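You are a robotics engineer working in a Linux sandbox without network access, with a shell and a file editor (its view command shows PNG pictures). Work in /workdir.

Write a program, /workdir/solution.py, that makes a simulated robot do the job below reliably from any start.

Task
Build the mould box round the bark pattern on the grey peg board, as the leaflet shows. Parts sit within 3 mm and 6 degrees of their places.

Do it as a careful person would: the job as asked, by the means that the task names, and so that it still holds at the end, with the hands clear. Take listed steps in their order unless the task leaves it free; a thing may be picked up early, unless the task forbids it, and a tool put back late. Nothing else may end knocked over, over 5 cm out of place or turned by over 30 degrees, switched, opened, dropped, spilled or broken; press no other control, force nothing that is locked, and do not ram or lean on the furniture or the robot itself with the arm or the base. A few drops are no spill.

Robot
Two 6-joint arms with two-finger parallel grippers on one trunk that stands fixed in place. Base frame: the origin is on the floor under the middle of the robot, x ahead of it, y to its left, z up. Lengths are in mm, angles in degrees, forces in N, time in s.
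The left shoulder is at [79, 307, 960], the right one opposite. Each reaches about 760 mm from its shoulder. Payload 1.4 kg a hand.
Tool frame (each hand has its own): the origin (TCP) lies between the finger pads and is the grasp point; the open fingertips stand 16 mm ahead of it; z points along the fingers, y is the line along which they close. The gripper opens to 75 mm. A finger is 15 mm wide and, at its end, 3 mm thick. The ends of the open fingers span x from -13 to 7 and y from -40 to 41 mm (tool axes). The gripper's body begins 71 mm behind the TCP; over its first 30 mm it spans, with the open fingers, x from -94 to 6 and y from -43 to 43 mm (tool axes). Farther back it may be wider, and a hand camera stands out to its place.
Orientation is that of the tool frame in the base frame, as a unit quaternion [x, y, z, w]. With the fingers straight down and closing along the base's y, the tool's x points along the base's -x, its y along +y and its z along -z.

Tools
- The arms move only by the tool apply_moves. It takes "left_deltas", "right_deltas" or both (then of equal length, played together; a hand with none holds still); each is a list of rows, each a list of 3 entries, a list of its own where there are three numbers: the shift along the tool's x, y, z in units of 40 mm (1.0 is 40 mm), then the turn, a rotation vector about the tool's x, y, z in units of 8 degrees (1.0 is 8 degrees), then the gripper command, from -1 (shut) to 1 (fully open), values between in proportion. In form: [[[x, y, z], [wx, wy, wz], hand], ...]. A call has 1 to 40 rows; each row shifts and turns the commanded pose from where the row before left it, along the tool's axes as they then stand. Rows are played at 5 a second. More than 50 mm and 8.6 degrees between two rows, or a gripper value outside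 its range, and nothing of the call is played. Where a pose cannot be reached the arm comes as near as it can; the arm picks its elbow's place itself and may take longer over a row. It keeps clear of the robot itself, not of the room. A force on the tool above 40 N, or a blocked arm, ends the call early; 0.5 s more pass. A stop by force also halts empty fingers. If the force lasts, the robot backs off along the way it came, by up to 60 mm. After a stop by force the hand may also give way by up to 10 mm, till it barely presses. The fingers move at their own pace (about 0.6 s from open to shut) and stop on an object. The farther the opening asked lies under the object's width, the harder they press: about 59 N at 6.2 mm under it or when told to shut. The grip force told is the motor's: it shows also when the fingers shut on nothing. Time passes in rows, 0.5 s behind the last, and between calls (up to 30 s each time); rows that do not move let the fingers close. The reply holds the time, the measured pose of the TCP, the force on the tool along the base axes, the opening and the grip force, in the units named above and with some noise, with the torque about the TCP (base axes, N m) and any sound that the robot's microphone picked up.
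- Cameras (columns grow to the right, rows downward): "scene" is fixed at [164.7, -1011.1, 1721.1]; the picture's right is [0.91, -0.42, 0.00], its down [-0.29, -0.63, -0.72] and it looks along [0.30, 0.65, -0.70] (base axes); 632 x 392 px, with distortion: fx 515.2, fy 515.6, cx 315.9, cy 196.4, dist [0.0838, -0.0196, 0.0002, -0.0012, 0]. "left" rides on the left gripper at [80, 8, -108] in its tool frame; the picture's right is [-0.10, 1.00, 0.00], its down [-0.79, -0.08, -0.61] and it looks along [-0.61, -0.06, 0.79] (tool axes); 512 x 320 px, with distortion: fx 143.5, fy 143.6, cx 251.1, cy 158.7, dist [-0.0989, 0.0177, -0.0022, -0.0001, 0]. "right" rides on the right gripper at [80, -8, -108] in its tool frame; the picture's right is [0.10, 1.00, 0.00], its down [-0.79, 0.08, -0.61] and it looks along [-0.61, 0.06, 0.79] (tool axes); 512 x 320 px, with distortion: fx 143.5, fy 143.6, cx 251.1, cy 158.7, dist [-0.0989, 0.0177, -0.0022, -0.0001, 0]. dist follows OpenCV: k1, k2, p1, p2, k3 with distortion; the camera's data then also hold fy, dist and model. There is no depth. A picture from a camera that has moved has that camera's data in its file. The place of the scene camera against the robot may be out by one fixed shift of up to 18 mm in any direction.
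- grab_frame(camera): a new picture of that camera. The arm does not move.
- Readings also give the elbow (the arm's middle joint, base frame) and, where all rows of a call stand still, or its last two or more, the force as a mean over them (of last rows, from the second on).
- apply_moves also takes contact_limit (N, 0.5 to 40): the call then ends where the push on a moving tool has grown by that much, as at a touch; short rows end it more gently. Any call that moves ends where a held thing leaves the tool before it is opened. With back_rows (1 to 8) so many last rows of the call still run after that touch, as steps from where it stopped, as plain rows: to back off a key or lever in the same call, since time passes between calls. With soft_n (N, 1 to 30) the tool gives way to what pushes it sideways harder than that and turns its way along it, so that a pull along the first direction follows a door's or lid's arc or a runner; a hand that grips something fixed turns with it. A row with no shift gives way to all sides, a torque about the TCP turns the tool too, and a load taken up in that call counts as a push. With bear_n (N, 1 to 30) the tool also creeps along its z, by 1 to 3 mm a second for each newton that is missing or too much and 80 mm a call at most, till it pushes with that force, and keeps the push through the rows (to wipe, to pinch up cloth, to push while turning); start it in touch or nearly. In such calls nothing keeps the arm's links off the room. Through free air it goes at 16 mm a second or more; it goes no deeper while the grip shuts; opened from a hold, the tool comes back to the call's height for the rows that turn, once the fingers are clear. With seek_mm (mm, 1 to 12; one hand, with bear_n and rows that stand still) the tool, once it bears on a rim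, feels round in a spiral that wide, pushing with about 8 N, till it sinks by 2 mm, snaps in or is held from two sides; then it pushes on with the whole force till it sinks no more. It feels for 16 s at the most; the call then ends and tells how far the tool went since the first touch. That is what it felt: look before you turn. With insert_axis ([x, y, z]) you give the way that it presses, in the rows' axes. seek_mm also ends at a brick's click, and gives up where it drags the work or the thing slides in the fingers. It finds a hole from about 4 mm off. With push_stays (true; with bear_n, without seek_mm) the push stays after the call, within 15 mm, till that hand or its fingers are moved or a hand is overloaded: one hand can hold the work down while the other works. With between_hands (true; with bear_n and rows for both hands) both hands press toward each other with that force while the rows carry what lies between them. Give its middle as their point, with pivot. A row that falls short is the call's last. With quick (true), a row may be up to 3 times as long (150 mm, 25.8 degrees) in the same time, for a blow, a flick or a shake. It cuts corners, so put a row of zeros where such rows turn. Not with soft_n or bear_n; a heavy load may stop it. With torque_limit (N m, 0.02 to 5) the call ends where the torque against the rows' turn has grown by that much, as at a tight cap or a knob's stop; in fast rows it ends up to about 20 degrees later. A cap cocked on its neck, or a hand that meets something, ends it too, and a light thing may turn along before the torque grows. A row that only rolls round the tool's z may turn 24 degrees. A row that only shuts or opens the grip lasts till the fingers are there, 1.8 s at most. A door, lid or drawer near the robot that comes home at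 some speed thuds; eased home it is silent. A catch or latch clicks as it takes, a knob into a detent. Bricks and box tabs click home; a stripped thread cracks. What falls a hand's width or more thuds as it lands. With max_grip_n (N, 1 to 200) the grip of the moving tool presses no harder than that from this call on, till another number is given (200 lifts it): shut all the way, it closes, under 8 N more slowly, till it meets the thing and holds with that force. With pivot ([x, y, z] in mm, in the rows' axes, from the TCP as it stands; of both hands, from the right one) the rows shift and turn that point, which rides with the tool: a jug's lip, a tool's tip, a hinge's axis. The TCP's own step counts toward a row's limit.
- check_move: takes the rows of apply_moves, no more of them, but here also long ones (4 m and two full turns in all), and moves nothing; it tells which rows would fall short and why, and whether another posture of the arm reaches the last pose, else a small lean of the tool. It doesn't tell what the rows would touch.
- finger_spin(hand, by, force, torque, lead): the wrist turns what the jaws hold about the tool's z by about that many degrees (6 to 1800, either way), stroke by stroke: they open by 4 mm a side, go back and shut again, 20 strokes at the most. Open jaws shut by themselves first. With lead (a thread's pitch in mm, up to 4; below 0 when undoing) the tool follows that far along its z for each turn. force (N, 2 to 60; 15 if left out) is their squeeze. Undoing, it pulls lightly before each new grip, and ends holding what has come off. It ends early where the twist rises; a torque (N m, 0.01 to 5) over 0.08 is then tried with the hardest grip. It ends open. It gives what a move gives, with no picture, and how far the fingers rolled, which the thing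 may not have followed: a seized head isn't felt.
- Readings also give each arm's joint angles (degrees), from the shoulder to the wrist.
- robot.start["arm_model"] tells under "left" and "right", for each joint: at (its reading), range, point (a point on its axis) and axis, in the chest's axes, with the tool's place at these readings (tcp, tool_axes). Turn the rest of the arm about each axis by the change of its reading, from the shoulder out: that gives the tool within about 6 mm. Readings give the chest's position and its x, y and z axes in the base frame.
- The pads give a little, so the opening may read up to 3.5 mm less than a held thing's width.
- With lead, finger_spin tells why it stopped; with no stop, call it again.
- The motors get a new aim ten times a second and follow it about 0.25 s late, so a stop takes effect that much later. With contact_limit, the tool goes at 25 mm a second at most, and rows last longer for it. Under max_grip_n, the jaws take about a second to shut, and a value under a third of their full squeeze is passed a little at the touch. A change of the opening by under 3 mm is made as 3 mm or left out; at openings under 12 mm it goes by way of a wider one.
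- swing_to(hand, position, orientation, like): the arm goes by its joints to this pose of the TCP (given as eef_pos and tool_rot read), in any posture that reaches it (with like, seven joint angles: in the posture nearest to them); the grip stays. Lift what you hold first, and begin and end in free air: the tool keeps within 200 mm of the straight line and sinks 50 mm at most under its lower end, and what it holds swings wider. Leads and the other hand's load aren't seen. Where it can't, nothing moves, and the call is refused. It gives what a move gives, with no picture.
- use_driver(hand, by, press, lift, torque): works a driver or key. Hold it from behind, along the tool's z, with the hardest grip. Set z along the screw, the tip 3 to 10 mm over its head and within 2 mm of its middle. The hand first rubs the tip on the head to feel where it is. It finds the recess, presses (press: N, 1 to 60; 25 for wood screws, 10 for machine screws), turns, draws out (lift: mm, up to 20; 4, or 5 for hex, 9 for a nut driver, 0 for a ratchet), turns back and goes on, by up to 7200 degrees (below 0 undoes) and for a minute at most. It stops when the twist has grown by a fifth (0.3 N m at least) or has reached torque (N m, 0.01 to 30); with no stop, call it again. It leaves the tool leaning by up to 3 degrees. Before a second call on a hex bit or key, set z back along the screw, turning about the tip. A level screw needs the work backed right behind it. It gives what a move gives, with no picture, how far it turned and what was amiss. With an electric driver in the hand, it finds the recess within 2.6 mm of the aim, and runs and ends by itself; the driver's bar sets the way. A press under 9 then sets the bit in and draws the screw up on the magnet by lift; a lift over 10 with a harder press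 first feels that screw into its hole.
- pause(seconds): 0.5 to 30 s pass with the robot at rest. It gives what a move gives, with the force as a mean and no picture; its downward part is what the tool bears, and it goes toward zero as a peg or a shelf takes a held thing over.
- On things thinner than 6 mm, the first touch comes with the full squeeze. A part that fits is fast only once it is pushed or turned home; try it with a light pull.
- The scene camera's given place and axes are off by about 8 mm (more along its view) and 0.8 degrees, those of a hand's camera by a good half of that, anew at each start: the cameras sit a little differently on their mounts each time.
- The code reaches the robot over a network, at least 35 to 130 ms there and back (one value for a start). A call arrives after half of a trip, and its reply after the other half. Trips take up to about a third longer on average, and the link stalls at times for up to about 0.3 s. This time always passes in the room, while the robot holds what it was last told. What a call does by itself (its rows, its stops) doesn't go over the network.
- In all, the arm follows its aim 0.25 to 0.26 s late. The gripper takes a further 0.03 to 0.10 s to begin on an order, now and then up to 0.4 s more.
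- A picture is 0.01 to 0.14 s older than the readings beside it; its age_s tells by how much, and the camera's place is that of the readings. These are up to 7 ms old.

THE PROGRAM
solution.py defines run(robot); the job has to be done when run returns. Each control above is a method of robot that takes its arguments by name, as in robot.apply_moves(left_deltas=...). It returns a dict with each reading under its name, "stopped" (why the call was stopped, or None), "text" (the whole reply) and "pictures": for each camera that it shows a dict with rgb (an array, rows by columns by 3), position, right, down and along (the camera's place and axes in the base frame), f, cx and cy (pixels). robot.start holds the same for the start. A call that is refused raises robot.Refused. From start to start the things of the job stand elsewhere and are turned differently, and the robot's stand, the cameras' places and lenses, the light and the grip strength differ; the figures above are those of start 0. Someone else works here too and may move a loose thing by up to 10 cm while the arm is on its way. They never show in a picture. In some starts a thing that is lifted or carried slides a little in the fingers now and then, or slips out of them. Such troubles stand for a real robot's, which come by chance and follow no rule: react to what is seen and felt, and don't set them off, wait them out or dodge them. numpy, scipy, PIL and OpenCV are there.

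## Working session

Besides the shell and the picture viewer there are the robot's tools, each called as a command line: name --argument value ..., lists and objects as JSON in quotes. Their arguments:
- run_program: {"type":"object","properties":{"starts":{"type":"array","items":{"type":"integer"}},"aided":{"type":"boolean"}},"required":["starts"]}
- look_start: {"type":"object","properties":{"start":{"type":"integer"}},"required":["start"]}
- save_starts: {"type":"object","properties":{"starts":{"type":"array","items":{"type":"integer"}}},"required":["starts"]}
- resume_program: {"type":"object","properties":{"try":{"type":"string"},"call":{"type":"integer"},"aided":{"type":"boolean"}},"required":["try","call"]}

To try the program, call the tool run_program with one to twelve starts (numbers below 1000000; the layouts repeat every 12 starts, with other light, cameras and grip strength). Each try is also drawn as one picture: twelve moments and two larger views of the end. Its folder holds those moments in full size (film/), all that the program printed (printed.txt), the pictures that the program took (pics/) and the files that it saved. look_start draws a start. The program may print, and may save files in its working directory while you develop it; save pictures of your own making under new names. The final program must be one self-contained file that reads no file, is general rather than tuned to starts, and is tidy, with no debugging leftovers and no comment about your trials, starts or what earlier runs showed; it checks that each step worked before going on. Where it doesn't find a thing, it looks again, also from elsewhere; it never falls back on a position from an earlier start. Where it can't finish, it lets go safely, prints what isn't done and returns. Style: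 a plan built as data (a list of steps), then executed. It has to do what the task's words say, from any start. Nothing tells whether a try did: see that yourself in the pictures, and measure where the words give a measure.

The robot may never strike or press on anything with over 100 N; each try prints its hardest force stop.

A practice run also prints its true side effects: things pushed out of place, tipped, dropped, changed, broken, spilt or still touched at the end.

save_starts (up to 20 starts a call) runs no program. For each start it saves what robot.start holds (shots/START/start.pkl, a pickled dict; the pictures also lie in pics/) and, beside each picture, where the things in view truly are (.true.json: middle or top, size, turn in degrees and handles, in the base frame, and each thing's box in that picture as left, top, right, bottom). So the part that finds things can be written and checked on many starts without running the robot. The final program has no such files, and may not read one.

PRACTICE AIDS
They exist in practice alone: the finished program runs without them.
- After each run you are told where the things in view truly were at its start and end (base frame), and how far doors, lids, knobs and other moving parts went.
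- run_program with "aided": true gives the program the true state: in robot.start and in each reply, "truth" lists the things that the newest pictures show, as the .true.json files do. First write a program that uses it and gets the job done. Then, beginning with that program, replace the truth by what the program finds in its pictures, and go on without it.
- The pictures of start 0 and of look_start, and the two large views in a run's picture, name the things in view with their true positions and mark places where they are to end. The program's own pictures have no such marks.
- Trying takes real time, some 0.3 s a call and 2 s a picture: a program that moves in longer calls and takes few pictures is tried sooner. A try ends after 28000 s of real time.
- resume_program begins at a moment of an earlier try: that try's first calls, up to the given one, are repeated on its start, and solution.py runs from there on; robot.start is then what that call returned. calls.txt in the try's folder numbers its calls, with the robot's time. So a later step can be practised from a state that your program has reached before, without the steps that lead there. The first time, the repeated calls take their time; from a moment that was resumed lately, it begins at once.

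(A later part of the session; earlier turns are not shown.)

```bash
cd /workdir && ls -la && wc -l src/*.py x/*.py && cat build.sh && cat src/a_geometry.py src/b_shapes.py
```

```text
total 169304
drwxr-xr-x 10 agent agent      4096 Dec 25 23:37 .
drwxr-xr-x 22 root  root       4096 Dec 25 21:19 ..
-rw-r--r--  1 agent agent     79303 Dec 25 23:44 all.py
-rwxr-xr-x  1 agent agent       171 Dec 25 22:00 build.sh
-rw-r--r--  1 agent agent      5102 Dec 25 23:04 cal.py
-rw-r--r--  1 agent agent      1719 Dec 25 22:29 cal2.py
-rw-r--r--  1 agent agent      1133 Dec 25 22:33 cal3.py
-rw-r--r--  1 agent agent      1637 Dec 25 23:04 cal4.py
-rw-r--r--  1 agent agent      1536 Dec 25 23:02 cal5.py
-rw-r--r--  1 agent agent      1555 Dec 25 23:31 col.py
-rw-r--r--  1 agent agent       333 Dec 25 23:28 debug.txt
-rw-r--r--  1 agent agent       783 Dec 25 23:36 det1.py
-rw-r--r--  1 agent agent      1590 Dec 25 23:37 det2.py
-rw-r--r--  1 agent agent       706 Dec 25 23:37 det2r.py
-rw-r--r--  1 agent agent      3658 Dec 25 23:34 dev.py
-rw-r--r--  1 agent agent      1908 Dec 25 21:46 e1.py
-rw-r--r--  1 agent agent 163979259 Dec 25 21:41 fit1.pkl
-rw-r--r--  1 agent agent      2839 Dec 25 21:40 fit1.py
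-rw-r--r--  1 agent agent       809 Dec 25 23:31 har.py
-rw-r--r--  1 agent agent    904897 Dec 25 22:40 hyper.pkl
-rw-r--r--  1 agent agent      2676 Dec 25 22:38 hyper.py
-rw-r--r--  1 agent agent   8159121 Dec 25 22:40 hyper2.pkl
-rw-r--r--  1 agent agent      2522 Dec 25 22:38 hyper3.py
-rw-r--r--  1 agent agent      3162 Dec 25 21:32 lib.py
-rw-r--r--  1 agent agent      1950 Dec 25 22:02 mock.py
-rw-r--r--  1 agent agent       580 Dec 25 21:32 mont.py
drwxr-xr-x  2 agent agent      4096 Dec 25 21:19 pics
-rw-r--r--  1 agent agent      1843 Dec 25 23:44 plan_test.py
-rw-r--r--  1 agent agent      1398 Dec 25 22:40 rep.py
drwxr-xr-x 43 agent agent      4096 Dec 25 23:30 runs
drwxr-xr-x 26 agent agent      4096 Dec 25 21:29 shots
-rw-r--r--  1 agent agent      2131 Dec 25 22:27 show.py
-rw-r--r--  1 agent agent     71509 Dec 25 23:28 solution.py
drwxr-xr-x  2 agent agent      4096 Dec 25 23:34 src
drwxr-xr-x  2 agent agent      4096 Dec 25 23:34 src_bak1
drwxr-xr-x  3 agent agent      4096 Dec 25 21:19 start0
-rw-r--r--  1 agent agent      2164 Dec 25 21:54 t.py
-rw-r--r--  1 agent agent       772 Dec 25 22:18 t2.py
-rw-r--r--  1 agent agent      1031 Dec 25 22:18 t3.py
-rw-r--r--  1 agent agent       949 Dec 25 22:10 th.pkl
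drwxr-xr-x  2 agent agent      4096 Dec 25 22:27 v
-rw-r--r--  1 agent agent      1206 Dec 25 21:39 vis0.py
-rw-r--r--  1 agent agent      4669 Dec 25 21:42 vis1.py
drwxr-xr-x  2 agent agent      4096 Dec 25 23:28 x
  184 src/a_geometry.py
  161 src/b_shapes.py
  227 src/c_vision.py
  204 src/d_world.py
  154 src/e_arm.py
  119 src/f_eyes.py
  247 src/g_planning.py
  157 src/h_finding.py
  197 src/j_job.py
   27 x/aided.py
   69 x/dbg.py
    8 x/survey.py
 1754 total
#!/bin/bash
# usage: build.sh [extra files]
cd /workdir; cat src/*.py "$@" > solution.py; python3 -c "import ast;ast.parse(open('solution.py').read())"; wc -l solution.py
"""Builds the mould box of the leaflet on the peg board.

The hand cameras find the parts and fit edge models to them.  Every fit feeds one Kalman
filter that holds the poses of the parts and the errors of both arms, so the arms are
calibrated while they work.  Lengths are in mm and angles in degrees.
"""
from copy import copy
from dataclasses import dataclass, replace
from functools import cache
from itertools import product

import cv2
import numpy as np
from scipy.optimize import linear_sum_assignment
from scipy.spatial.transform import Rotation

# ---------------------------------------------------------------------------- poses

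DEG = np.pi / 180
UP = np.array([0.0, 0.0, 1.0])
EYE = np.eye(4)


class Failure(Exception):
    """An action did not have the result it should have."""


def rx(angle):
    c, s = np.cos(angle * DEG), np.sin(angle * DEG)
    return np.array([[1, 0, 0], [0, c, -s], [0, s, c]])


def ry(angle):
    c, s = np.cos(angle * DEG), np.sin(angle * DEG)
    return np.array([[c, 0, s], [0, 1, 0], [-s, 0, c]])


def rz(angle):
    c, s = np.cos(angle * DEG), np.sin(angle * DEG)
    return np.array([[c, -s, 0], [s, c, 0], [0, 0, 1]])


def pose(place=(0, 0, 0), turn=None):
    T = np.eye(4)
    T[:3, 3] = place
    if turn is not None:
        T[:3, :3] = turn
    return T


def inv(T):
    return pose(-T[:3, :3].T @ T[:3, 3], T[:3, :3].T)


def apply(T, points):
    return np.asarray(points, float) @ T[:3, :3].T + T[:3, 3]


def shifted(T, shift):
    """T moved along the axes of the frame it is given in."""
    return pose(T[:3, 3] + shift, T[:3, :3])


def raised(T, height):
    return shifted(T, height * UP)


def twist(v):
    """The pose for a shift v[:3] and a rotation vector v[3:]."""
    return pose(v[:3], cv2.Rodrigues(np.asarray(v[3:], float) * DEG)[0])


def untwist(T):
    return np.r_[T[:3, 3], Rotation.from_matrix(T[:3, :3]).as_rotvec() / DEG]


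def adjoint(T):
    """Maps a small twist in T's own frame to the frame T is given in."""
    A = np.zeros((6, 6))
    A[:3, :3] = A[3:, 3:] = T[:3, :3]
    A[:3, 3:] = np.cross(T[:3, 3], T[:3, :3].T).T * DEG
    return A


def between(A, B, part):
    return A @ twist(untwist(inv(A) @ B) * part)


def norm(v):
    return np.linalg.norm(v, axis=-1)


def unit(v):
    return v / (norm(v)[..., None] + 1e-12)


def wrapped(angle, period=360):
    return (angle + period / 2) % period - period / 2


def heading(v):
    return np.arctan2(v[..., 1], v[..., 0]) / DEG


def angle_between(a, b):
    return np.arccos(np.clip(unit(a) @ unit(b), -1, 1)) / DEG


def upright(T):
    return T[2, 2] > 0.8


def downward(yaw, pitch):
    """Tool axes for fingers that point down and lean by pitch toward the heading yaw."""
    return rz(yaw) @ ry(180 - pitch)


# ----------------------------------------------------------------------- kinematics

SIDE = {"right": -1, "left": 1}
UPPER_ARM, FOREARM, WRIST, SHOULDER_OUT, ELBOW_ZERO = 264.0, 252.24, 74.0, 20.0, 13.765
WRIST_TO_TCP = np.array([44.0, 0.0, 166.3])
JOINT_LOW = np.array([-140, -85, 14, -86, -84, -116])
JOINT_HIGH = np.array([140, 115, 170, 86, 84, 116])


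def shoulder(hand):
    return np.array([60.0, 300.0 * SIDE[hand], 960.0])


def joint_frames(hand, q):
    """A point on each joint's axis, the axes, and the tool's pose."""
    base, turret = shoulder(hand), rz(q[0])
    upper = base + SHOULDER_OUT * turret[:, 0]
    elbow = upper + UPPER_ARM * turret @ ry(q[1])[:, 2]
    fore = elbow + FOREARM * turret @ ry(q[1] + q[2] - ELBOW_ZERO)[:, 2]
    link = turret @ ry(q[1] + q[2] + q[3])
    wrist = fore + WRIST * link[:, 2]
    R = link @ rx(q[4]) @ rz(q[5])
    points = np.array([base, upper, elbow, fore, wrist, wrist])
    axes = np.array([UP, turret[:, 1], turret[:, 1], turret[:, 1], link[:, 0], R[:, 2]])
    return points, axes, pose(wrist + R @ WRIST_TO_TCP, R)


def forward(hand, q):
    return joint_frames(hand, q)[2]


def inverse(hand, T):
    """Joint angles for one or many tool poses, and the reach that is left over."""
    R = T[..., :3, :3]
    wrist = T[..., :3, 3] - R @ WRIST_TO_TCP - shoulder(hand)
    turret = heading(wrist)
    c, s = np.cos(turret * DEG)[..., None], np.sin(turret * DEG)[..., None]
    out, across = c * R[..., 0, :] + s * R[..., 1, :], c * R[..., 1, :] - s * R[..., 0, :]
    link = np.arctan2(out[..., 2], R[..., 2, 2]) % (2 * np.pi)
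    r = norm(wrist[..., :2]) - SHOULDER_OUT - WRIST * np.sin(link)
    z = wrist[..., 2] - WRIST * np.cos(link)
    span = np.hypot(r, z)
    bend = np.arccos(np.clip((span ** 2 - UPPER_ARM ** 2 - FOREARM ** 2) / (2 * UPPER_ARM * FOREARM), -1, 1))
    upper = np.arctan2(r, z) - np.arctan2(FOREARM * np.sin(bend), UPPER_ARM + FOREARM * np.cos(bend))
    elbow = bend + ELBOW_ZERO * DEG
    q = np.stack([turret * DEG, upper, elbow, link - upper - elbow, np.arcsin(np.clip(-across[..., 2], -1, 1)),
                  np.arctan2(across[..., 0], across[..., 1])], -1) / DEG
    return q, UPPER_ARM + FOREARM - span


def gravity_torques(points, axes, tool):
    R = tool[:3, :3]
    masses = np.array([1.3, 1.0, 0.45, 0.45, 0.35, 0.55])
    places = np.array([(points[1] + points[2]) / 2, (points[2] + points[3]) / 2, points[3], points[4],
                       points[4] + 30 * R[:, 2], points[4] + R @ [8, 0, 85]])
    carried = np.array([2, 3, 3, 4, 5, 6])[None] > np.arange(6)[:, None]
    levers = ((places[None] - points[:, None]) * (carried * masses)[..., None]).sum(1)
    return (np.cross(levers, -9.81e-3 * UP) * axes).sum(1)


def camera_mount(hand):
    s = SIDE[hand]
    u, _, vt = np.linalg.svd(np.array([[-0.0975 * s, 0.9952, 0], [-0.7865, -0.077 * s, -0.6128],
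                                       [-0.6098, -0.0597 * s, 0.7903]]).T)
    return pose([79.85, 7.85 * s, -107.85], u @ vt)


# --------------------------------------------------------------------------- shapes

CONVEX, CONCAVE, SMOOTH, DRAWN = range(4)


def rect(length, width, x=0.0, y=0.0):
    return np.array([[-1, -1], [1, -1], [1, 1], [-1, 1]]) * [length / 2, width / 2] + [x, y]


def circle(diameter, x=0.0, y=0.0, corners=16):
    a = np.arange(corners) * 2 * np.pi / corners
    return np.c_[np.cos(a), np.sin(a)] * diameter / 2 / np.sqrt(np.sinc(2 / corners)) + [x, y]


def prism(outline, z0, z1, trust=(1, 1, 1), smooth=False, frame=EYE):
    """Edges (start, end, two face normals, kind, trust); trust is for top, sides and foot."""
    P = np.array(outline, float)
    Q = np.roll(P, -1, 0)
    normals = unit(np.c_[(Q - P)[:, 1], (P - Q)[:, 0], np.zeros(len(P))])
    edges = []
    for i, n in enumerate(normals):
        kind = SMOOTH if smooth else CONCAVE if np.cross(normals[i - 1], n)[2] < 0 else CONVEX
        edges += [(np.r_[P[i], z1], np.r_[Q[i], z1], UP, n, CONVEX, trust[0]),
                  (np.r_[P[i], z0], np.r_[P[i], z1], normals[i - 1], n, kind, trust[1]),
                  (np.r_[P[i], z0], np.r_[Q[i], z0], -UP, n, CONVEX, trust[2])]
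    R = frame[:3, :3]
    return [(apply(frame, a), apply(frame, b), R @ m, R @ n, k, t) for a, b, m, n, k, t in edges if t]


def drawn(outline, z, trust=1.0, frame=EYE):
    """The edges of a mark on a face that looks along the frame's z."""
    P, out = apply(frame, np.c_[outline, np.full(len(outline), z)]), frame[:3, 2]
    return [(a, b, out, np.cross(unit(b - a), out), DRAWN, trust) for a, b in zip(P, np.roll(P, -1, 0))]


def box(length, width, z0, z1, x=0.0, y=0.0):
    return [[x - length / 2, y - width / 2, z0], [x + length / 2, y + width / 2, z1]]


class Shape:
    """Edges for the fit, boxes that stand for the body, and one box for its bulk."""

    def __init__(self, edges, boxes, bulk=None):
        self.start, self.end, self.face, self.other, self.kind, self.trust = map(np.array, zip(*edges))
        self.boxes = np.array(boxes, float)
        self.low, self.high = self.boxes[:, 0].min(0), self.boxes[:, 1].max(0)
        self.middle, self.bulk = (self.low + self.high) / 2, np.array(bulk or [self.low, self.high], float)
        self.corners = np.array(list(product(*zip(self.low, self.high))))
        self.skin = np.concatenate([box_points(b, 9) for b in self.boxes])

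    def resting(self, turn):
        """The pose in which it lies, turned so, on the origin; and its size then."""
        low, high = np.sort(self.bulk @ turn.T, 0)
        return pose(-np.r_[(low + high)[:2] / 2, low[2]], turn), np.round(high - low, 1)


def joined(shapes_and_poses):
    """One shape from several that stand square to each other."""
    edges, boxes = [], []
    for shape, T in shapes_and_poses:
        R = T[:3, :3]
        edges += zip(apply(T, shape.start), apply(T, shape.end), shape.face @ R.T, shape.other @ R.T, shape.kind, shape.trust)
        boxes += list(np.sort(apply(pose(T[:3, 3], rz(90 * round(heading(R[:, 0]) / 90))), shape.boxes), 1))
    return Shape(edges, boxes)


def box_points(limits, step):
    """Points on the faces of a box."""
    lines = [np.linspace(a, b, int(np.ceil((b - a) / step)) + 1) for a, b in zip(*limits)]
    P = np.stack(np.meshgrid(*lines), -1).reshape(-1, 3)
    return P[(np.isclose(P, limits[0]) | np.isclose(P, limits[1])).any(1)]


def distance(points, T, boxes):
    """How far each point lies outside the boxes of a shape at T."""
    local = apply(inv(T), points)[:, None]
    outside = np.maximum(boxes[:, 0] - local, local - boxes[:, 1])
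    return (norm(np.maximum(outside, 0)) + np.minimum(outside.max(-1), 0)).min(1)


BOARD_TOP, NOTCH_BOTTOM, LUG, PIN_NECK = 22.0, 54.0, 6.0, 51.0
PEGS = [(-70, -50), (70, -50), (70, 50), (-70, 50)]
SPRUE_HOLE, VENT_HOLE = -22.0, 24.0


def board_shape():
    edges, boxes = prism(rect(210, 169.6), 3.6, BOARD_TOP, (1, 1, 0.5)), [box(210, 170, 3.6, BOARD_TOP)]
    for x, y in PEGS:
        edges += prism(rect(9.5, 9.5, x, y), BOARD_TOP, 43.6, (0.4, 0.6, 0.3))
        boxes.append(box(10, 10, BOARD_TOP, 44, x, y))
    return Shape(edges, boxes, box(210, 170, 0, BOARD_TOP))


def post_shape():
    """The grooves open toward +x and +y."""
    outline = [(-12.6, -15), (15, -15), (15, -5), (8, -5), (8, 5), (15, 5), (15, 15), (5, 15), (5, 8), (-5, 8),
               (-5, 15), (-15, 15), (-15, -12.6)]
    boxes = [[[-14.5, -14.5, 0], [8, 8, 66]], [[-12, -15, 0], [15, -5, 66]], [[-15, -12, 0], [-5, 15, 66]],
             [[5, 5, 0], [15, 15, 66]]]
    socket = drawn(rect(11, 11), 0, 2.0, pose(turn=rx(180)))
    return Shape(prism(outline, 0, 66, (1, 0.6, 0.4)) + socket, boxes)


def notched_wall_shape():
    n, z = 12.6, NOTCH_BOTTOM
    outline = [(-41, 0), (41, 0), (41, 62), (n, 62), (n, z), (-n, z), (-n, 62), (-41, 62)]
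    boxes = [box(82, 9, 0, z), [[-41, -4.5, z - 1], [-n, 4.5, 62]], [[n, -4.5, z - 1], [41, 4.5, 62]]]
    return Shape(prism(outline, -4.5, 4.5, frame=pose(turn=rx(90))), boxes)


def bridge_shape():
    edges = prism(rect(164, 24), LUG, 20, (1, 1, 0.6)) + drawn(circle(20.8, SPRUE_HOLE), 20)
    edges += drawn(circle(12.3, SPRUE_HOLE), 20, 1.5) + drawn(circle(6.4, VENT_HOLE), 20, 1.5)
    return Shape(edges, [box(164, 24, LUG, 20), box(6, 20, 0, LUG, -79), box(6, 20, 0, LUG, 79)])


def pin_shape(head, shaft, taper):
    edges = prism(circle(head), PIN_NECK, 68, smooth=True)
    edges += prism(circle(shaft), taper, PIN_NECK, (0, 1, 0), smooth=True)
    boxes = [box(head * 0.7, head * 0.7, PIN_NECK, 68), box(shaft * 0.7, shaft * 0.7, 0, PIN_NECK + 1)]
    return Shape(edges, boxes, box(head * 0.85, head * 0.85, 0, 68))


def plain_shape(length, width, height):
    return Shape(prism(rect(length, width), 0, height, (1, 1, 0.6)), [box(length, width, 0, height)])


SHAPES = {"board": board_shape(), "pattern": plain_shape(76, 52, 13.4), "post": post_shape(),
          "long wall": plain_shape(122, 9, 62), "notched wall": notched_wall_shape(), "bridge": bridge_shape(),
          "sprue pin": pin_shape(21.3, 11, 14), "vent pin": pin_shape(13.5, 5.5, 6),
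          "pin block": plain_shape(120, 50, 36), "rack": plain_shape(194, 110, 19.5)}

# A finger's outline as its camera sees it: tool x, distance outward from the pad, tool z.
FINGER_INNER = np.array([[-4.0, 0.3, 16.3], [-12.2, 0.2, 7.6], [-17.5, 0.4, 2.0], [-22.8, 0.8, -3.6],
                         [-30.8, 1.5, -11.7], [-38.2, 2.0, -20.6], [-42.5, 2.2, -26.8]])
FINGER_OUTER = np.array([[6.8, 2.6, 15.5], [6.9, 3.7, 7.2], [6.9, 4.9, -0.3], [7.0, 7.4, -10.7], [7.0, 9.0, -17.3],
                         [7.1, 12.9, -26.0], [7.1, 16.2, -34.0], [7.2, 21.1, -45.3], [7.3, 23.0, -53.3], [7.3, 24.2, -60.0]])


def finger_outlines(opening):
    return [[(line + [0, opening / 2, 0]) * [1, side, 1] for line in (FINGER_INNER, FINGER_OUTER)]
            for side in (-1, 1)]


def hand_boxes(opening):
    """Boxes that stand for a hand in another camera's way."""
    fingers = [box(8 - front, 2 * thick + opening, z0, z1, (front + 8) / 2)
               for front, thick, z0, z1 in ((-14, 5, 5, 18), (-26, 8, -8, 5), (-44, 14, -28, -8), (-80, 25, -71, -28))]
    return np.array(fingers + [box(104, 100, -210, -71, -44), box(60, 60, -150, -90, 80)])


def fingers_shape(opening):
    """The outline of both fingers, in the tool's frame."""
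    toward, edges = unit(np.array([1.0, 0, -1])), []
    for side, (inner, outer) in zip((-1, 1), finger_outlines(opening)):
        for line, out in ((inner, -side), (outer[:-1], side)):
            edges += [(a, b, toward, np.array([0, out, 0]), DRAWN, 1) for a, b in zip(line, line[1:])]
        edges.append((inner[0], outer[0], toward, UP, DRAWN, 1))
    return Shape(edges, [box(1, 1, 900, 901)])
```

```bash
cd /workdir && cat src/c_vision.py src/d_world.py
```

```text
# --------------------------------------------------------------------------- vision


def sample(image, uv):
    uv = uv.astype(np.float32)
    return cv2.remap(image, uv[..., 0], uv[..., 1], cv2.INTER_CUBIC, borderMode=cv2.BORDER_REPLICATE)


def blur(image, sigma):
    return cv2.GaussianBlur(image, (0, 0), sigma)


class View:
    """One picture of a hand's camera, with its colours measured against the table's."""

    def __init__(self, picture, arm):
        self.lens = {key: picture[key] for key in ("f", "fy", "cx", "cy", "dist")}
        self.rgb = np.asarray(picture["rgb"], np.float32)
        self.arm, self.joints, self.lag, self.opening = arm, arm.joints, arm.lag, arm.opening
        self.free, self.free_between, self.colour, self.hands, self.tensors = None, None, None, [], {}

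    def project(self, points):
        lens = self.lens
        k1, k2, p1, p2, k3 = lens["dist"]
        depth = np.maximum(points[..., 2], 1.0)
        x, y = np.clip(points[..., 0] / depth, -6, 6), np.clip(points[..., 1] / depth, -6, 6)
        r = x * x + y * y
        scale = 1 + r * (k1 + r * (k2 + r * k3))
        return np.stack([lens["f"] * (x * scale + 2 * p1 * x * y + p2 * (r + 2 * x * x)) + lens["cx"],
                         lens["fy"] * (y * scale + p1 * (r + 2 * y * y) + 2 * p2 * x * y) + lens["cy"]], -1)

    def shows(self, points, mask=None):
        """Pixels of points in the camera's frame, and which of them the hand leaves free."""
        uv = self.project(points)
        mask = self.free if mask is None else mask
        pixel = np.clip(np.rint(uv), 0, [mask.shape[1] - 1, mask.shape[0] - 1]).astype(int)
        return uv, mask[pixel[..., 1], pixel[..., 0]] & (points[..., 2] > 15)

    def mask_hand(self, mount):
        """Marks the pixels that the hand covers, and those of its near finger faces alone."""
        to_camera, half = inv(mount), self.opening / 2
        masks = np.zeros((2,) + self.rgb.shape[:2], np.uint8)
        body = [[7, -half - 24, -58], [7, half + 24, -58], [-10, half + 24, -150], [-10, -half - 24, -150]]
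        for side, (inner, outer) in zip((-1, 1), finger_outlines(self.opening)):
            rim = [[7, side * half, -60], [7, side * half, 16]]
            for mask, outlines in zip(masks, ([np.r_[inner[::-1], outer], np.r_[rim, outer]], [np.r_[rim, outer]])):
                for outline in outlines + [np.array(body)]:
                    dense = np.concatenate([np.linspace(a, b, 4) for a, b in zip(outline, np.roll(outline, -1, 0))])
                    cv2.fillPoly(mask, [np.rint(self.project(apply(to_camera, dense))).astype(np.int32)], 1)
        masks[:, :1] = masks[:, -1:] = masks[:, :, :1] = masks[:, :, -1:] = 1
        self.free, self.free_between = (cv2.dilate(m, np.ones((5, 5), np.uint8)) == 0 for m in masks)

    def balance(self, wood):
        """Channels: lightness, blueness and redness; the table reads about (1, 0, 0)."""
        r, g, b = np.moveaxis(self.rgb / np.float32(wood), -1, 0)
        self.colour = np.dstack([(r + g + b) / 3, b - r, 1.5 * (r + 0.4 * b - 1.4 * g)])

    def edge_map(self, scale):
        """The colour gradient's structure tensor at a scale in pixels."""
        if scale not in self.tensors:
            smooth = blur(self.colour, scale)
            gain = np.hypot(scale, 1.0) * 2.5 / 8
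            gx, gy = cv2.Sobel(smooth, -1, 1, 0) * gain, cv2.Sobel(smooth, -1, 0, 1) * gain
            self.tensors[scale] = np.dstack([(gx * gx).sum(-1), (gx * gy).sum(-1), (gy * gy).sum(-1)])
        return self.tensors[scale]


def hidden(eye, points, boxes, grow):
    """Which points lie behind one of the boxes, seen from the eye."""
    rays = points - eye
    rays = np.where(abs(rays) < 1e-9, 1e-9, rays)
    a, b = (boxes[:, None, 0] - grow - eye) / rays, (boxes[:, None, 1] + grow - eye) / rays
    enter, leave = np.minimum(a, b).max(-1), np.maximum(a, b).min(-1)
    return ((enter < leave) & (enter < 1) & (leave > 0)).any(0)


@dataclass
class Sight:
    """A view, what may stand in its way (poses in its frame, with boxes), and the pixels that count."""
    view: View
    blockers: list
    mask: np.ndarray = None


@dataclass
class EdgePoints:
    edge: np.ndarray
    place: np.ndarray
    uv: np.ndarray
    normal: np.ndarray
    trust: np.ndarray

    def __len__(self):
        return len(self.edge)


def edge_points(sight, shape, T):
    """Points about 2 px apart on the edges that the view shows of a shape at T (camera frame)."""
    view, eye = sight.view, inv(T)[:3, 3]
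    toward = unit(eye - (shape.start + shape.end) / 2)
    front, also = (toward * shape.face).sum(1) > 0, (toward * shape.other).sum(1) > 0
    edges = np.nonzero(np.choose(shape.kind, [front | also, front & also, front ^ also, front]))[0]
    span = shape.end[edges] - shape.start[edges]
    middle = apply(T, shape.start[edges] + span / 2)
    pixels = np.clip(norm(view.project(middle + 0.01 * span @ T[:3, :3].T) - view.project(middle)) * 100, 0.01, 300)
    margin = np.where((shape.kind[edges] == DRAWN) | (norm(span) < 5), 0, 1.0)
    counts = np.rint(np.maximum(pixels - 2 * margin, 0) / 2 + 0.2).astype(int)
    owner = np.repeat(np.arange(len(edges)), counts)
    rank = np.arange(len(owner)) - np.repeat(np.cumsum(counts) - counts, counts)
    part = (margin[owner] + (rank + 0.5) / counts[owner] * (pixels - 2 * margin)[owner]) / pixels[owner]
    places = shape.start[edges][owner] + part[:, None] * span[owner]
    uv, seen = view.shows(apply(T, places), sight.mask)
    seen &= ~hidden(eye, places, shape.boxes, -0.3)
    for place, boxes in sight.blockers:
        relative = inv(place) @ T
        seen &= ~hidden(apply(relative, eye), apply(relative, places), boxes, 0.2)
    edge, places, uv = edges[owner][seen], places[seen], uv[seen]
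    along = unit(view.project(apply(T, places + 0.1 * unit(span[owner][seen]))) - uv)
    return EdgePoints(edge, places, uv, np.c_[along[:, 1], -along[:, 0]], shape.trust[edge])


def pixel_jacobian(view, T, places):
    """How the pixels of places move with a twist of the shape in its own frame."""
    uv = view.project(apply(T, places))
    return np.stack([(view.project(apply(T @ twist(e * 1e-3), places)) - uv) * 1e3 for e in np.eye(6)], -1)


def edge_scores(view, points, shifts, scale):
    """How well the points lie on edges of the picture, for each set of pixel shifts."""
    uv = (points.uv + shifts).astype(np.float32)
    xx, xy, yy = np.moveaxis(cv2.remap(view.edge_map(scale), uv[..., 0], uv[..., 1], cv2.INTER_LINEAR), -1, 0)
    nx, ny = points.normal.T
    across = np.maximum(xx * nx * nx + 2 * xy * nx * ny + yy * ny * ny, 0)
    strength = np.sqrt(across)
    return (strength / (strength + 0.12) * (across / (xx + yy + 1e-5)) ** 2) @ points.trust / points.trust.sum()


def search_pose(sights, shape, poses, spread, rng):
    """The move of a shape, drawn from the spread (a covariance), that suits all views; and how wide the search began."""
    root, total, move, widest = np.linalg.cholesky(spread + 1e-9 * np.eye(6)), np.zeros(6), EYE, 0.0
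    for width in (1.5, 0.7, 0.35, 0.17, 0.08):
        draws = np.r_[np.zeros((1, 6)), rng.normal(size=(1200, 6)) * width]
        scores, count, coarsest = 0, 0, 0
        for sight, T in zip(sights, poses):
            points = edge_points(sight, shape, T @ move)
            if len(points) >= 8:
                J = pixel_jacobian(sight.view, T @ move, points.place) @ root
                blurred = width * np.median(norm(np.einsum("ni,nij->nj", points.normal, J)))
                scale = 0.7 if blurred < 3 else 1.4 if blurred < 7 else 2.8
                shifts = (draws @ J.reshape(-1, 6).T).reshape(len(draws), -1, 2)
                scores += edge_scores(sight.view, points, shifts, scale) * np.sqrt(len(points))
                count, coarsest = count + np.sqrt(len(points)), max(coarsest, blurred)
        widest = max(widest, coarsest)
        if coarsest < 0.5:
            break
        best = draws[np.argmax(scores / count - 0.002 * norm(total + draws) ** 2)]
        move, total = move @ twist(root @ best), total + best
    return move, widest


def edge_offsets(view, points, reach):
    """For each point, the offsets along its normal of the three strongest colour edges."""
    steps = np.arange(-reach - 1, reach + 1.01, 0.5)
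    line = points.uv[:, None] + steps[None, :, None] * points.normal[:, None]
    along = points.normal[:, None, ::-1] * [1, -1]
    profile = sum(sample(view.colour, line + k * along) for k in (-0.8, 0, 0.8)) / 3
    slope = norm(profile[:, 2:] - profile[:, :-2])
    inner = slope[:, 1:-1]
    peaks = np.where((inner >= slope[:, :-2]) & (inner > slope[:, 2:]), inner, 0)
    order, rows = np.argsort(-peaks, 1)[:, :3], np.arange(len(points))[:, None]
    a, b, c = slope[rows, order], slope[rows, order + 1], slope[rows, order + 2]
    offsets = steps[order + 2] + 0.5 * np.clip(0.5 * (a - c) / np.minimum(a - 2 * b + c, -1e-9), -1, 1)
    strength = peaks[rows, order]
    return offsets, np.where(strength > np.maximum(0.4 * strength[:, :1], 0.02), strength, 0)


@dataclass
class Fit:
    """A shape's pose in a camera's frame, with the edges' evidence as a quadratic about it."""
    pose: np.ndarray
    information: np.ndarray
    gradient: np.ndarray
    support: float
    points: EdgePoints
    weights: np.ndarray

    @property
    def merit(self):
        """The share of the edges that the picture bears out, less for only a few."""
        return self.support * len(self.points) / (len(self.points) + 6)


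def fit_pose(sight, shape, expected, spread):
    """Fits a shape to the view's edges near its expected pose; None if too little shows."""
    rng, best = np.random.default_rng(0), None
    for attempt in range(6):
        move, width = search_pose([sight], shape, [expected], spread, rng)
        fit = refine_pose(sight, shape, expected @ move, expected, spread)
        if fit and (best is None or fit.merit > best.merit):
            best = fit
        if width < 4 + 3 * attempt or best and best.merit > 0.68:
            break
    return best


def refine_pose(sight, shape, T, expected, spread):
    view, prior = sight.view, np.linalg.inv(2 * spread + 1e-8 * np.eye(6))
    for reach in (2.5, 1.5, 1.5):
        points = edge_points(sight, shape, T)
        if len(points) < 8:
            return None
        offsets, strength = edge_offsets(view, points, reach)
        J = np.einsum("ni,nij->nj", points.normal, pixel_jacobian(view, T, points.place))
        variance = 0.3 ** 2 + 0.25 ** 2 * np.bincount(points.edge)[points.edge] / 2
        away, step, rows = untwist(inv(expected) @ T), np.zeros(6), np.arange(len(points))
        for limit in (reach, 0.8 * reach, 1.1):
            misses = np.where(strength > 0, (J @ step)[:, None] - offsets, 9)
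            nearest = abs(misses).argmin(1)
            errors, found = misses[rows, nearest], strength[rows, nearest]
            weights = np.maximum(1 - (errors / limit) ** 2, 0) ** 2 * found ** 2 / (found ** 2 + 0.05 ** 2)
            scaled = J * (weights * points.trust / variance)[:, None]
            change = -np.linalg.solve(scaled.T @ J + prior, scaled.T @ errors + prior @ (away + step))
            step, errors = step + change, errors + J @ change
        T = T @ twist(step)
    return Fit(T, scaled.T @ J, scaled.T @ errors, weights @ points.trust / points.trust.sum(), points, weights)


# ---------------------------------------------------------------------- world model

TABLE_HEIGHT = 740.0
# How far a joint's command leads before the joint overcomes its friction.
PLAY = np.array([0.28, 0.8, 0.6, 0.48, 0.46, 0.4])
# An arm's true joint angles differ from the readings by: a fixed offset, sag under gravity, backlash against
# the motion, backlash with gravity, a share of the angle itself, flex under a push, and a rest that changes
# with the posture.
ERROR_MEAN = np.array([[0.08, 0.82, -0.66, -0.41, 0.2, 0.5], [0, -0.01, 0.09, 0.27, 0.04, 0],
                       [-0.16, -0.04, -0.01, -0.02, -0.07, -0.04], [0, 0, 0, 0.08, 0.05, 0.18],
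                       [0, 0.58, 0.27, 0.11, -0.19, 0], [-0.06, -0.1, -0.07, -0.06, -0.06, -0.04], [0, 0, 0, 0, 0, 0]])
ERROR_SPREAD = np.array([[0.6, 0.3, 0.4, 2.4, 1.9, 2.3], [0, 0.015, 0.025, 0.06, 0.1, 0],
                         [0.02, 0.02, 0.01, 0.01, 0.02, 0.02], [0, 0, 0, 0.04, 0.03, 0.05],
                         [0.1, 0.15, 0.15, 0.15, 0.15, 0.05], [0.04, 0.04, 0.03, 0.03, 0.04, 0.03],
                         [0.08, 0.07, 0.06, 0.09, 0.1, 0.09]])
JITTER = np.array([0.06, 0.03, 0.03, 0.05, 0.04, 0.04])
# Its shoulder is a little off and tilted, and this largely cancels the joints' errors at the fingertips.
BASE_MEAN, BASE_SPREAD = [-2.3, 0, 0, 0, -0.8, 0], [11, 4, 0.7, 0.1, 0.12, 0.05]
USUAL_JOINTS, TIP_SPREAD = np.array([0.0, 35, 80, 55, 0, 0]), 6.0
MOUNT_SPREAD = [3.5, 4, 6, 0.4, 0.4, 0.4]
FIT_FLOOR = np.diag(np.square([0.15, 0.15, 0.15, 0.05, 0.05, 0.05]))


@dataclass(eq=False)
class Thing:
    """A part or fixture; its pose is kept against its parent: a thing, an arm, or None for the table."""
    kind: str
    slot: slice
    local: np.ndarray = None
    parent: object = None
    seat: np.ndarray = None
    lost: bool = True
    misses: int = 0
    views: tuple = ()

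    @property
    def shape(self):
        return SHAPES[self.kind]

    @property
    def held(self):
        return isinstance(self.parent, Arm)

    @property
    def stands(self):
        return not self.lost and not self.held and (self.parent is None or self.parent.stands)


class World:
    """A Kalman filter over the table's height, the arms' errors and the things' poses."""

    def __init__(self):
        self.state, self.cover = np.zeros(0), np.zeros((0, 0))
        self.table_slot = self.allot([0], [4])
        self.arm_slot = {hand: self.allot(ERROR_MEAN.ravel(), ERROR_SPREAD.ravel()) for hand in SIDE}
        self.base_slot = {hand: self.allot(BASE_MEAN, BASE_SPREAD) for hand in SIDE}
        self.mount_slot = {hand: self.allot(np.zeros(6), MOUNT_SPREAD) for hand in SIDE}
        self.last_joints = {hand: np.zeros(6) for hand in SIDE}
        self.things = []
        for hand in SIDE:
            T, J = self.locate_tool(hand, USUAL_JOINTS, np.zeros(6))
            H = (adjoint(inv(T)) @ J)[:3]
            self.cover -= self.cover @ H.T @ np.linalg.solve(H @ self.cover @ H.T + TIP_SPREAD ** 2 * np.eye(3), H @ self.cover)

    def allot(self, mean, spread):
        size = len(self.state)
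        self.state = np.r_[self.state, mean]
        self.cover = np.pad(self.cover, (0, len(mean)))
        self.cover[size:, size:] = np.diag(np.square(spread))
        return slice(size, len(self.state))

    def add(self, kind):
        self.things.append(Thing(kind, self.allot(np.zeros(6), np.zeros(6)), EYE))

    def put(self, thing, T, spread, parent=None):
        """Starts a thing afresh at T; spread is six deviations in its own frame, or a covariance."""
        thing.parent, thing.local = parent, inv(self.locate(parent)[0]) @ T
        thing.seat, thing.lost, thing.misses, thing.views = None, False, 0, ()
        self.state[thing.slot] = self.cover[thing.slot] = self.cover[:, thing.slot] = 0
        self.loosen(thing, spread)

    def loosen(self, thing, spread):
        spread = np.asarray(spread, float)
        self.cover[thing.slot, thing.slot] += spread if spread.ndim == 2 else np.diag(spread ** 2)

    def riders(self, thing):
        """Everything that sits on a thing, or on something that does."""
        return [item for rider in self.things if rider.parent is thing for item in [rider] + self.riders(rider)]

    def of_kind(self, *kinds):
        return [thing for thing in self.things if thing.kind in kinds]

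    @property
    def table(self):
        return TABLE_HEIGHT + self.state[self.table_slot][0]

    def mount(self, hand):
        return camera_mount(hand) @ twist(self.state[self.mount_slot[hand]])

    def base(self, hand):
        """Takes poses of the arm as it is built to where they truly are."""
        return pose(shoulder(hand)) @ twist(self.state[self.base_slot[hand]]) @ pose(-shoulder(hand))

    def offsets(self, hand):
        return self.state[self.arm_slot[hand]][:6]

    def joint_errors(self, hand, joints, lag):
        """True joint angles less the readings, and the factors of the error terms in them."""
        torque = gravity_torques(*joint_frames(hand, joints))
        factors = np.array([np.ones(6), torque, np.tanh(lag / 0.15), np.tanh(torque / 0.05),
                            np.sin((joints - USUAL_JOINTS) * DEG), lag - np.clip(lag, -PLAY, PLAY), np.ones(6)])
        return (factors * self.state[self.arm_slot[hand]].reshape(-1, 6)).sum(0), factors

    def locate_tool(self, hand, joints, lag):
        errors, factors = self.joint_errors(hand, joints, lag)
        points, axes, T = joint_frames(hand, joints + errors)
        screws = adjoint(self.base(hand)) @ np.c_[np.cross(points, axes) * DEG, axes].T
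        J = np.zeros((6, len(self.state)))
        J[:, self.arm_slot[hand]] = np.tile(screws, len(factors)) * factors.ravel()
        J[:, self.base_slot[hand]] = adjoint(self.base(hand) @ pose(shoulder(hand)))
        return self.base(hand) @ T, J

    def locate(self, item):
        """The pose of the table, a thing, a hand or a view's camera, and its Jacobian by the state."""
        if item is None:
            J = np.zeros((6, len(self.state)))
            J[2, self.table_slot] = 1
            return pose(self.table * UP), J
        if isinstance(item, Thing):
            T, J = self.locate(item.parent)
            T = T @ item.local @ twist(self.state[item.slot])
            J[:, item.slot] += adjoint(T)
        elif isinstance(item, View):
            hand = item.arm.hand
            T, J = self.locate_tool(hand, item.joints, item.lag)
            T = T @ self.mount(hand)
            J[:, self.mount_slot[hand]] += adjoint(T)
        else:
            T, J = self.locate_tool(item.hand, item.joints, item.lag)
        return T, J

    def pose(self, item):
        return self.locate(item)[0]

    def relative(self, item, frame):
        """The item's pose in the frame, and the Jacobian of its twist in its own axes."""
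        (A, JA), (B, JB) = self.locate(item), self.locate(frame)
        return inv(B) @ A, adjoint(inv(A)) @ (JA - JB)

    def spread(self, item, frame):
        J = self.relative(item, frame)[1]
        return J @ self.cover @ J.T

    def begin(self, view):
        """Lets the posture's share of the arm's error change before a new picture is used."""
        hand = view.arm.hand
        rest = slice(self.arm_slot[hand].stop - 6, self.arm_slot[hand].stop)
        kept = np.exp(-norm(view.joints - self.last_joints[hand]) / 60)
        kept = np.minimum(kept, np.sqrt(1 - (JITTER / ERROR_SPREAD[-1]) ** 2))
        self.last_joints[hand] = view.joints
        self.state[rest] *= kept
        self.cover[rest] *= kept[:, None]
        self.cover[:, rest] *= kept
        self.cover[rest, rest] += np.diag((1 - kept ** 2) * ERROR_SPREAD[-1] ** 2)

    def blockers(self, view, but):
        to_camera = inv(self.pose(view))
        return view.hands + [(to_camera @ self.pose(thing), thing.shape.boxes) for thing in self.things
                             if thing not in but and (thing.stands or thing.held)]

    def absorb(self, item, view, fit, gate=30.0):
        """Updates the state with a fit of the item, unless the fit is too surprising."""
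        soften = np.linalg.inv(np.eye(6) + fit.information @ FIT_FLOOR)
        return self.update(item, view, fit.pose, soften @ fit.information, soften @ fit.gradient, gate)

    def fasten(self, thing, seat, play):
        """Notes that a thing sits in a seat of its parent, with this much play."""
        thing.seat = seat
        self.update(thing, thing.parent, seat, np.diag(1 / np.square(play)), np.zeros(6), np.inf)

    def update(self, item, frame, measured, information, gradient, gate):
        values, vectors = np.linalg.eigh((information + information.T) / 2)
        roots, rows = np.sqrt(values[values > 1e-5]), vectors[:, values > 1e-5].T
        before = self.state.copy()
        for _ in range(3):
            T, J = self.relative(item, frame)
            residual = roots * (rows @ untwist(inv(measured) @ T)) + rows @ gradient / roots
            H = roots[:, None] * (rows @ J)
            innovation = H @ (self.state - before) - residual
            weight = np.linalg.inv(H @ self.cover @ H.T + np.eye(len(roots)))
            gain = self.cover @ H.T @ weight
            self.state = before + gain @ innovation
        self.surprise = innovation @ weight @ innovation
        if self.surprise > gate:
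            self.state = before
            return False
        self.cover -= gain @ H @ self.cover
        self.cover = (self.cover + self.cover.T) / 2
        for thing in self.things:
            thing.local = thing.local @ twist(self.state[thing.slot])
            self.state[thing.slot] = 0
        return True
```

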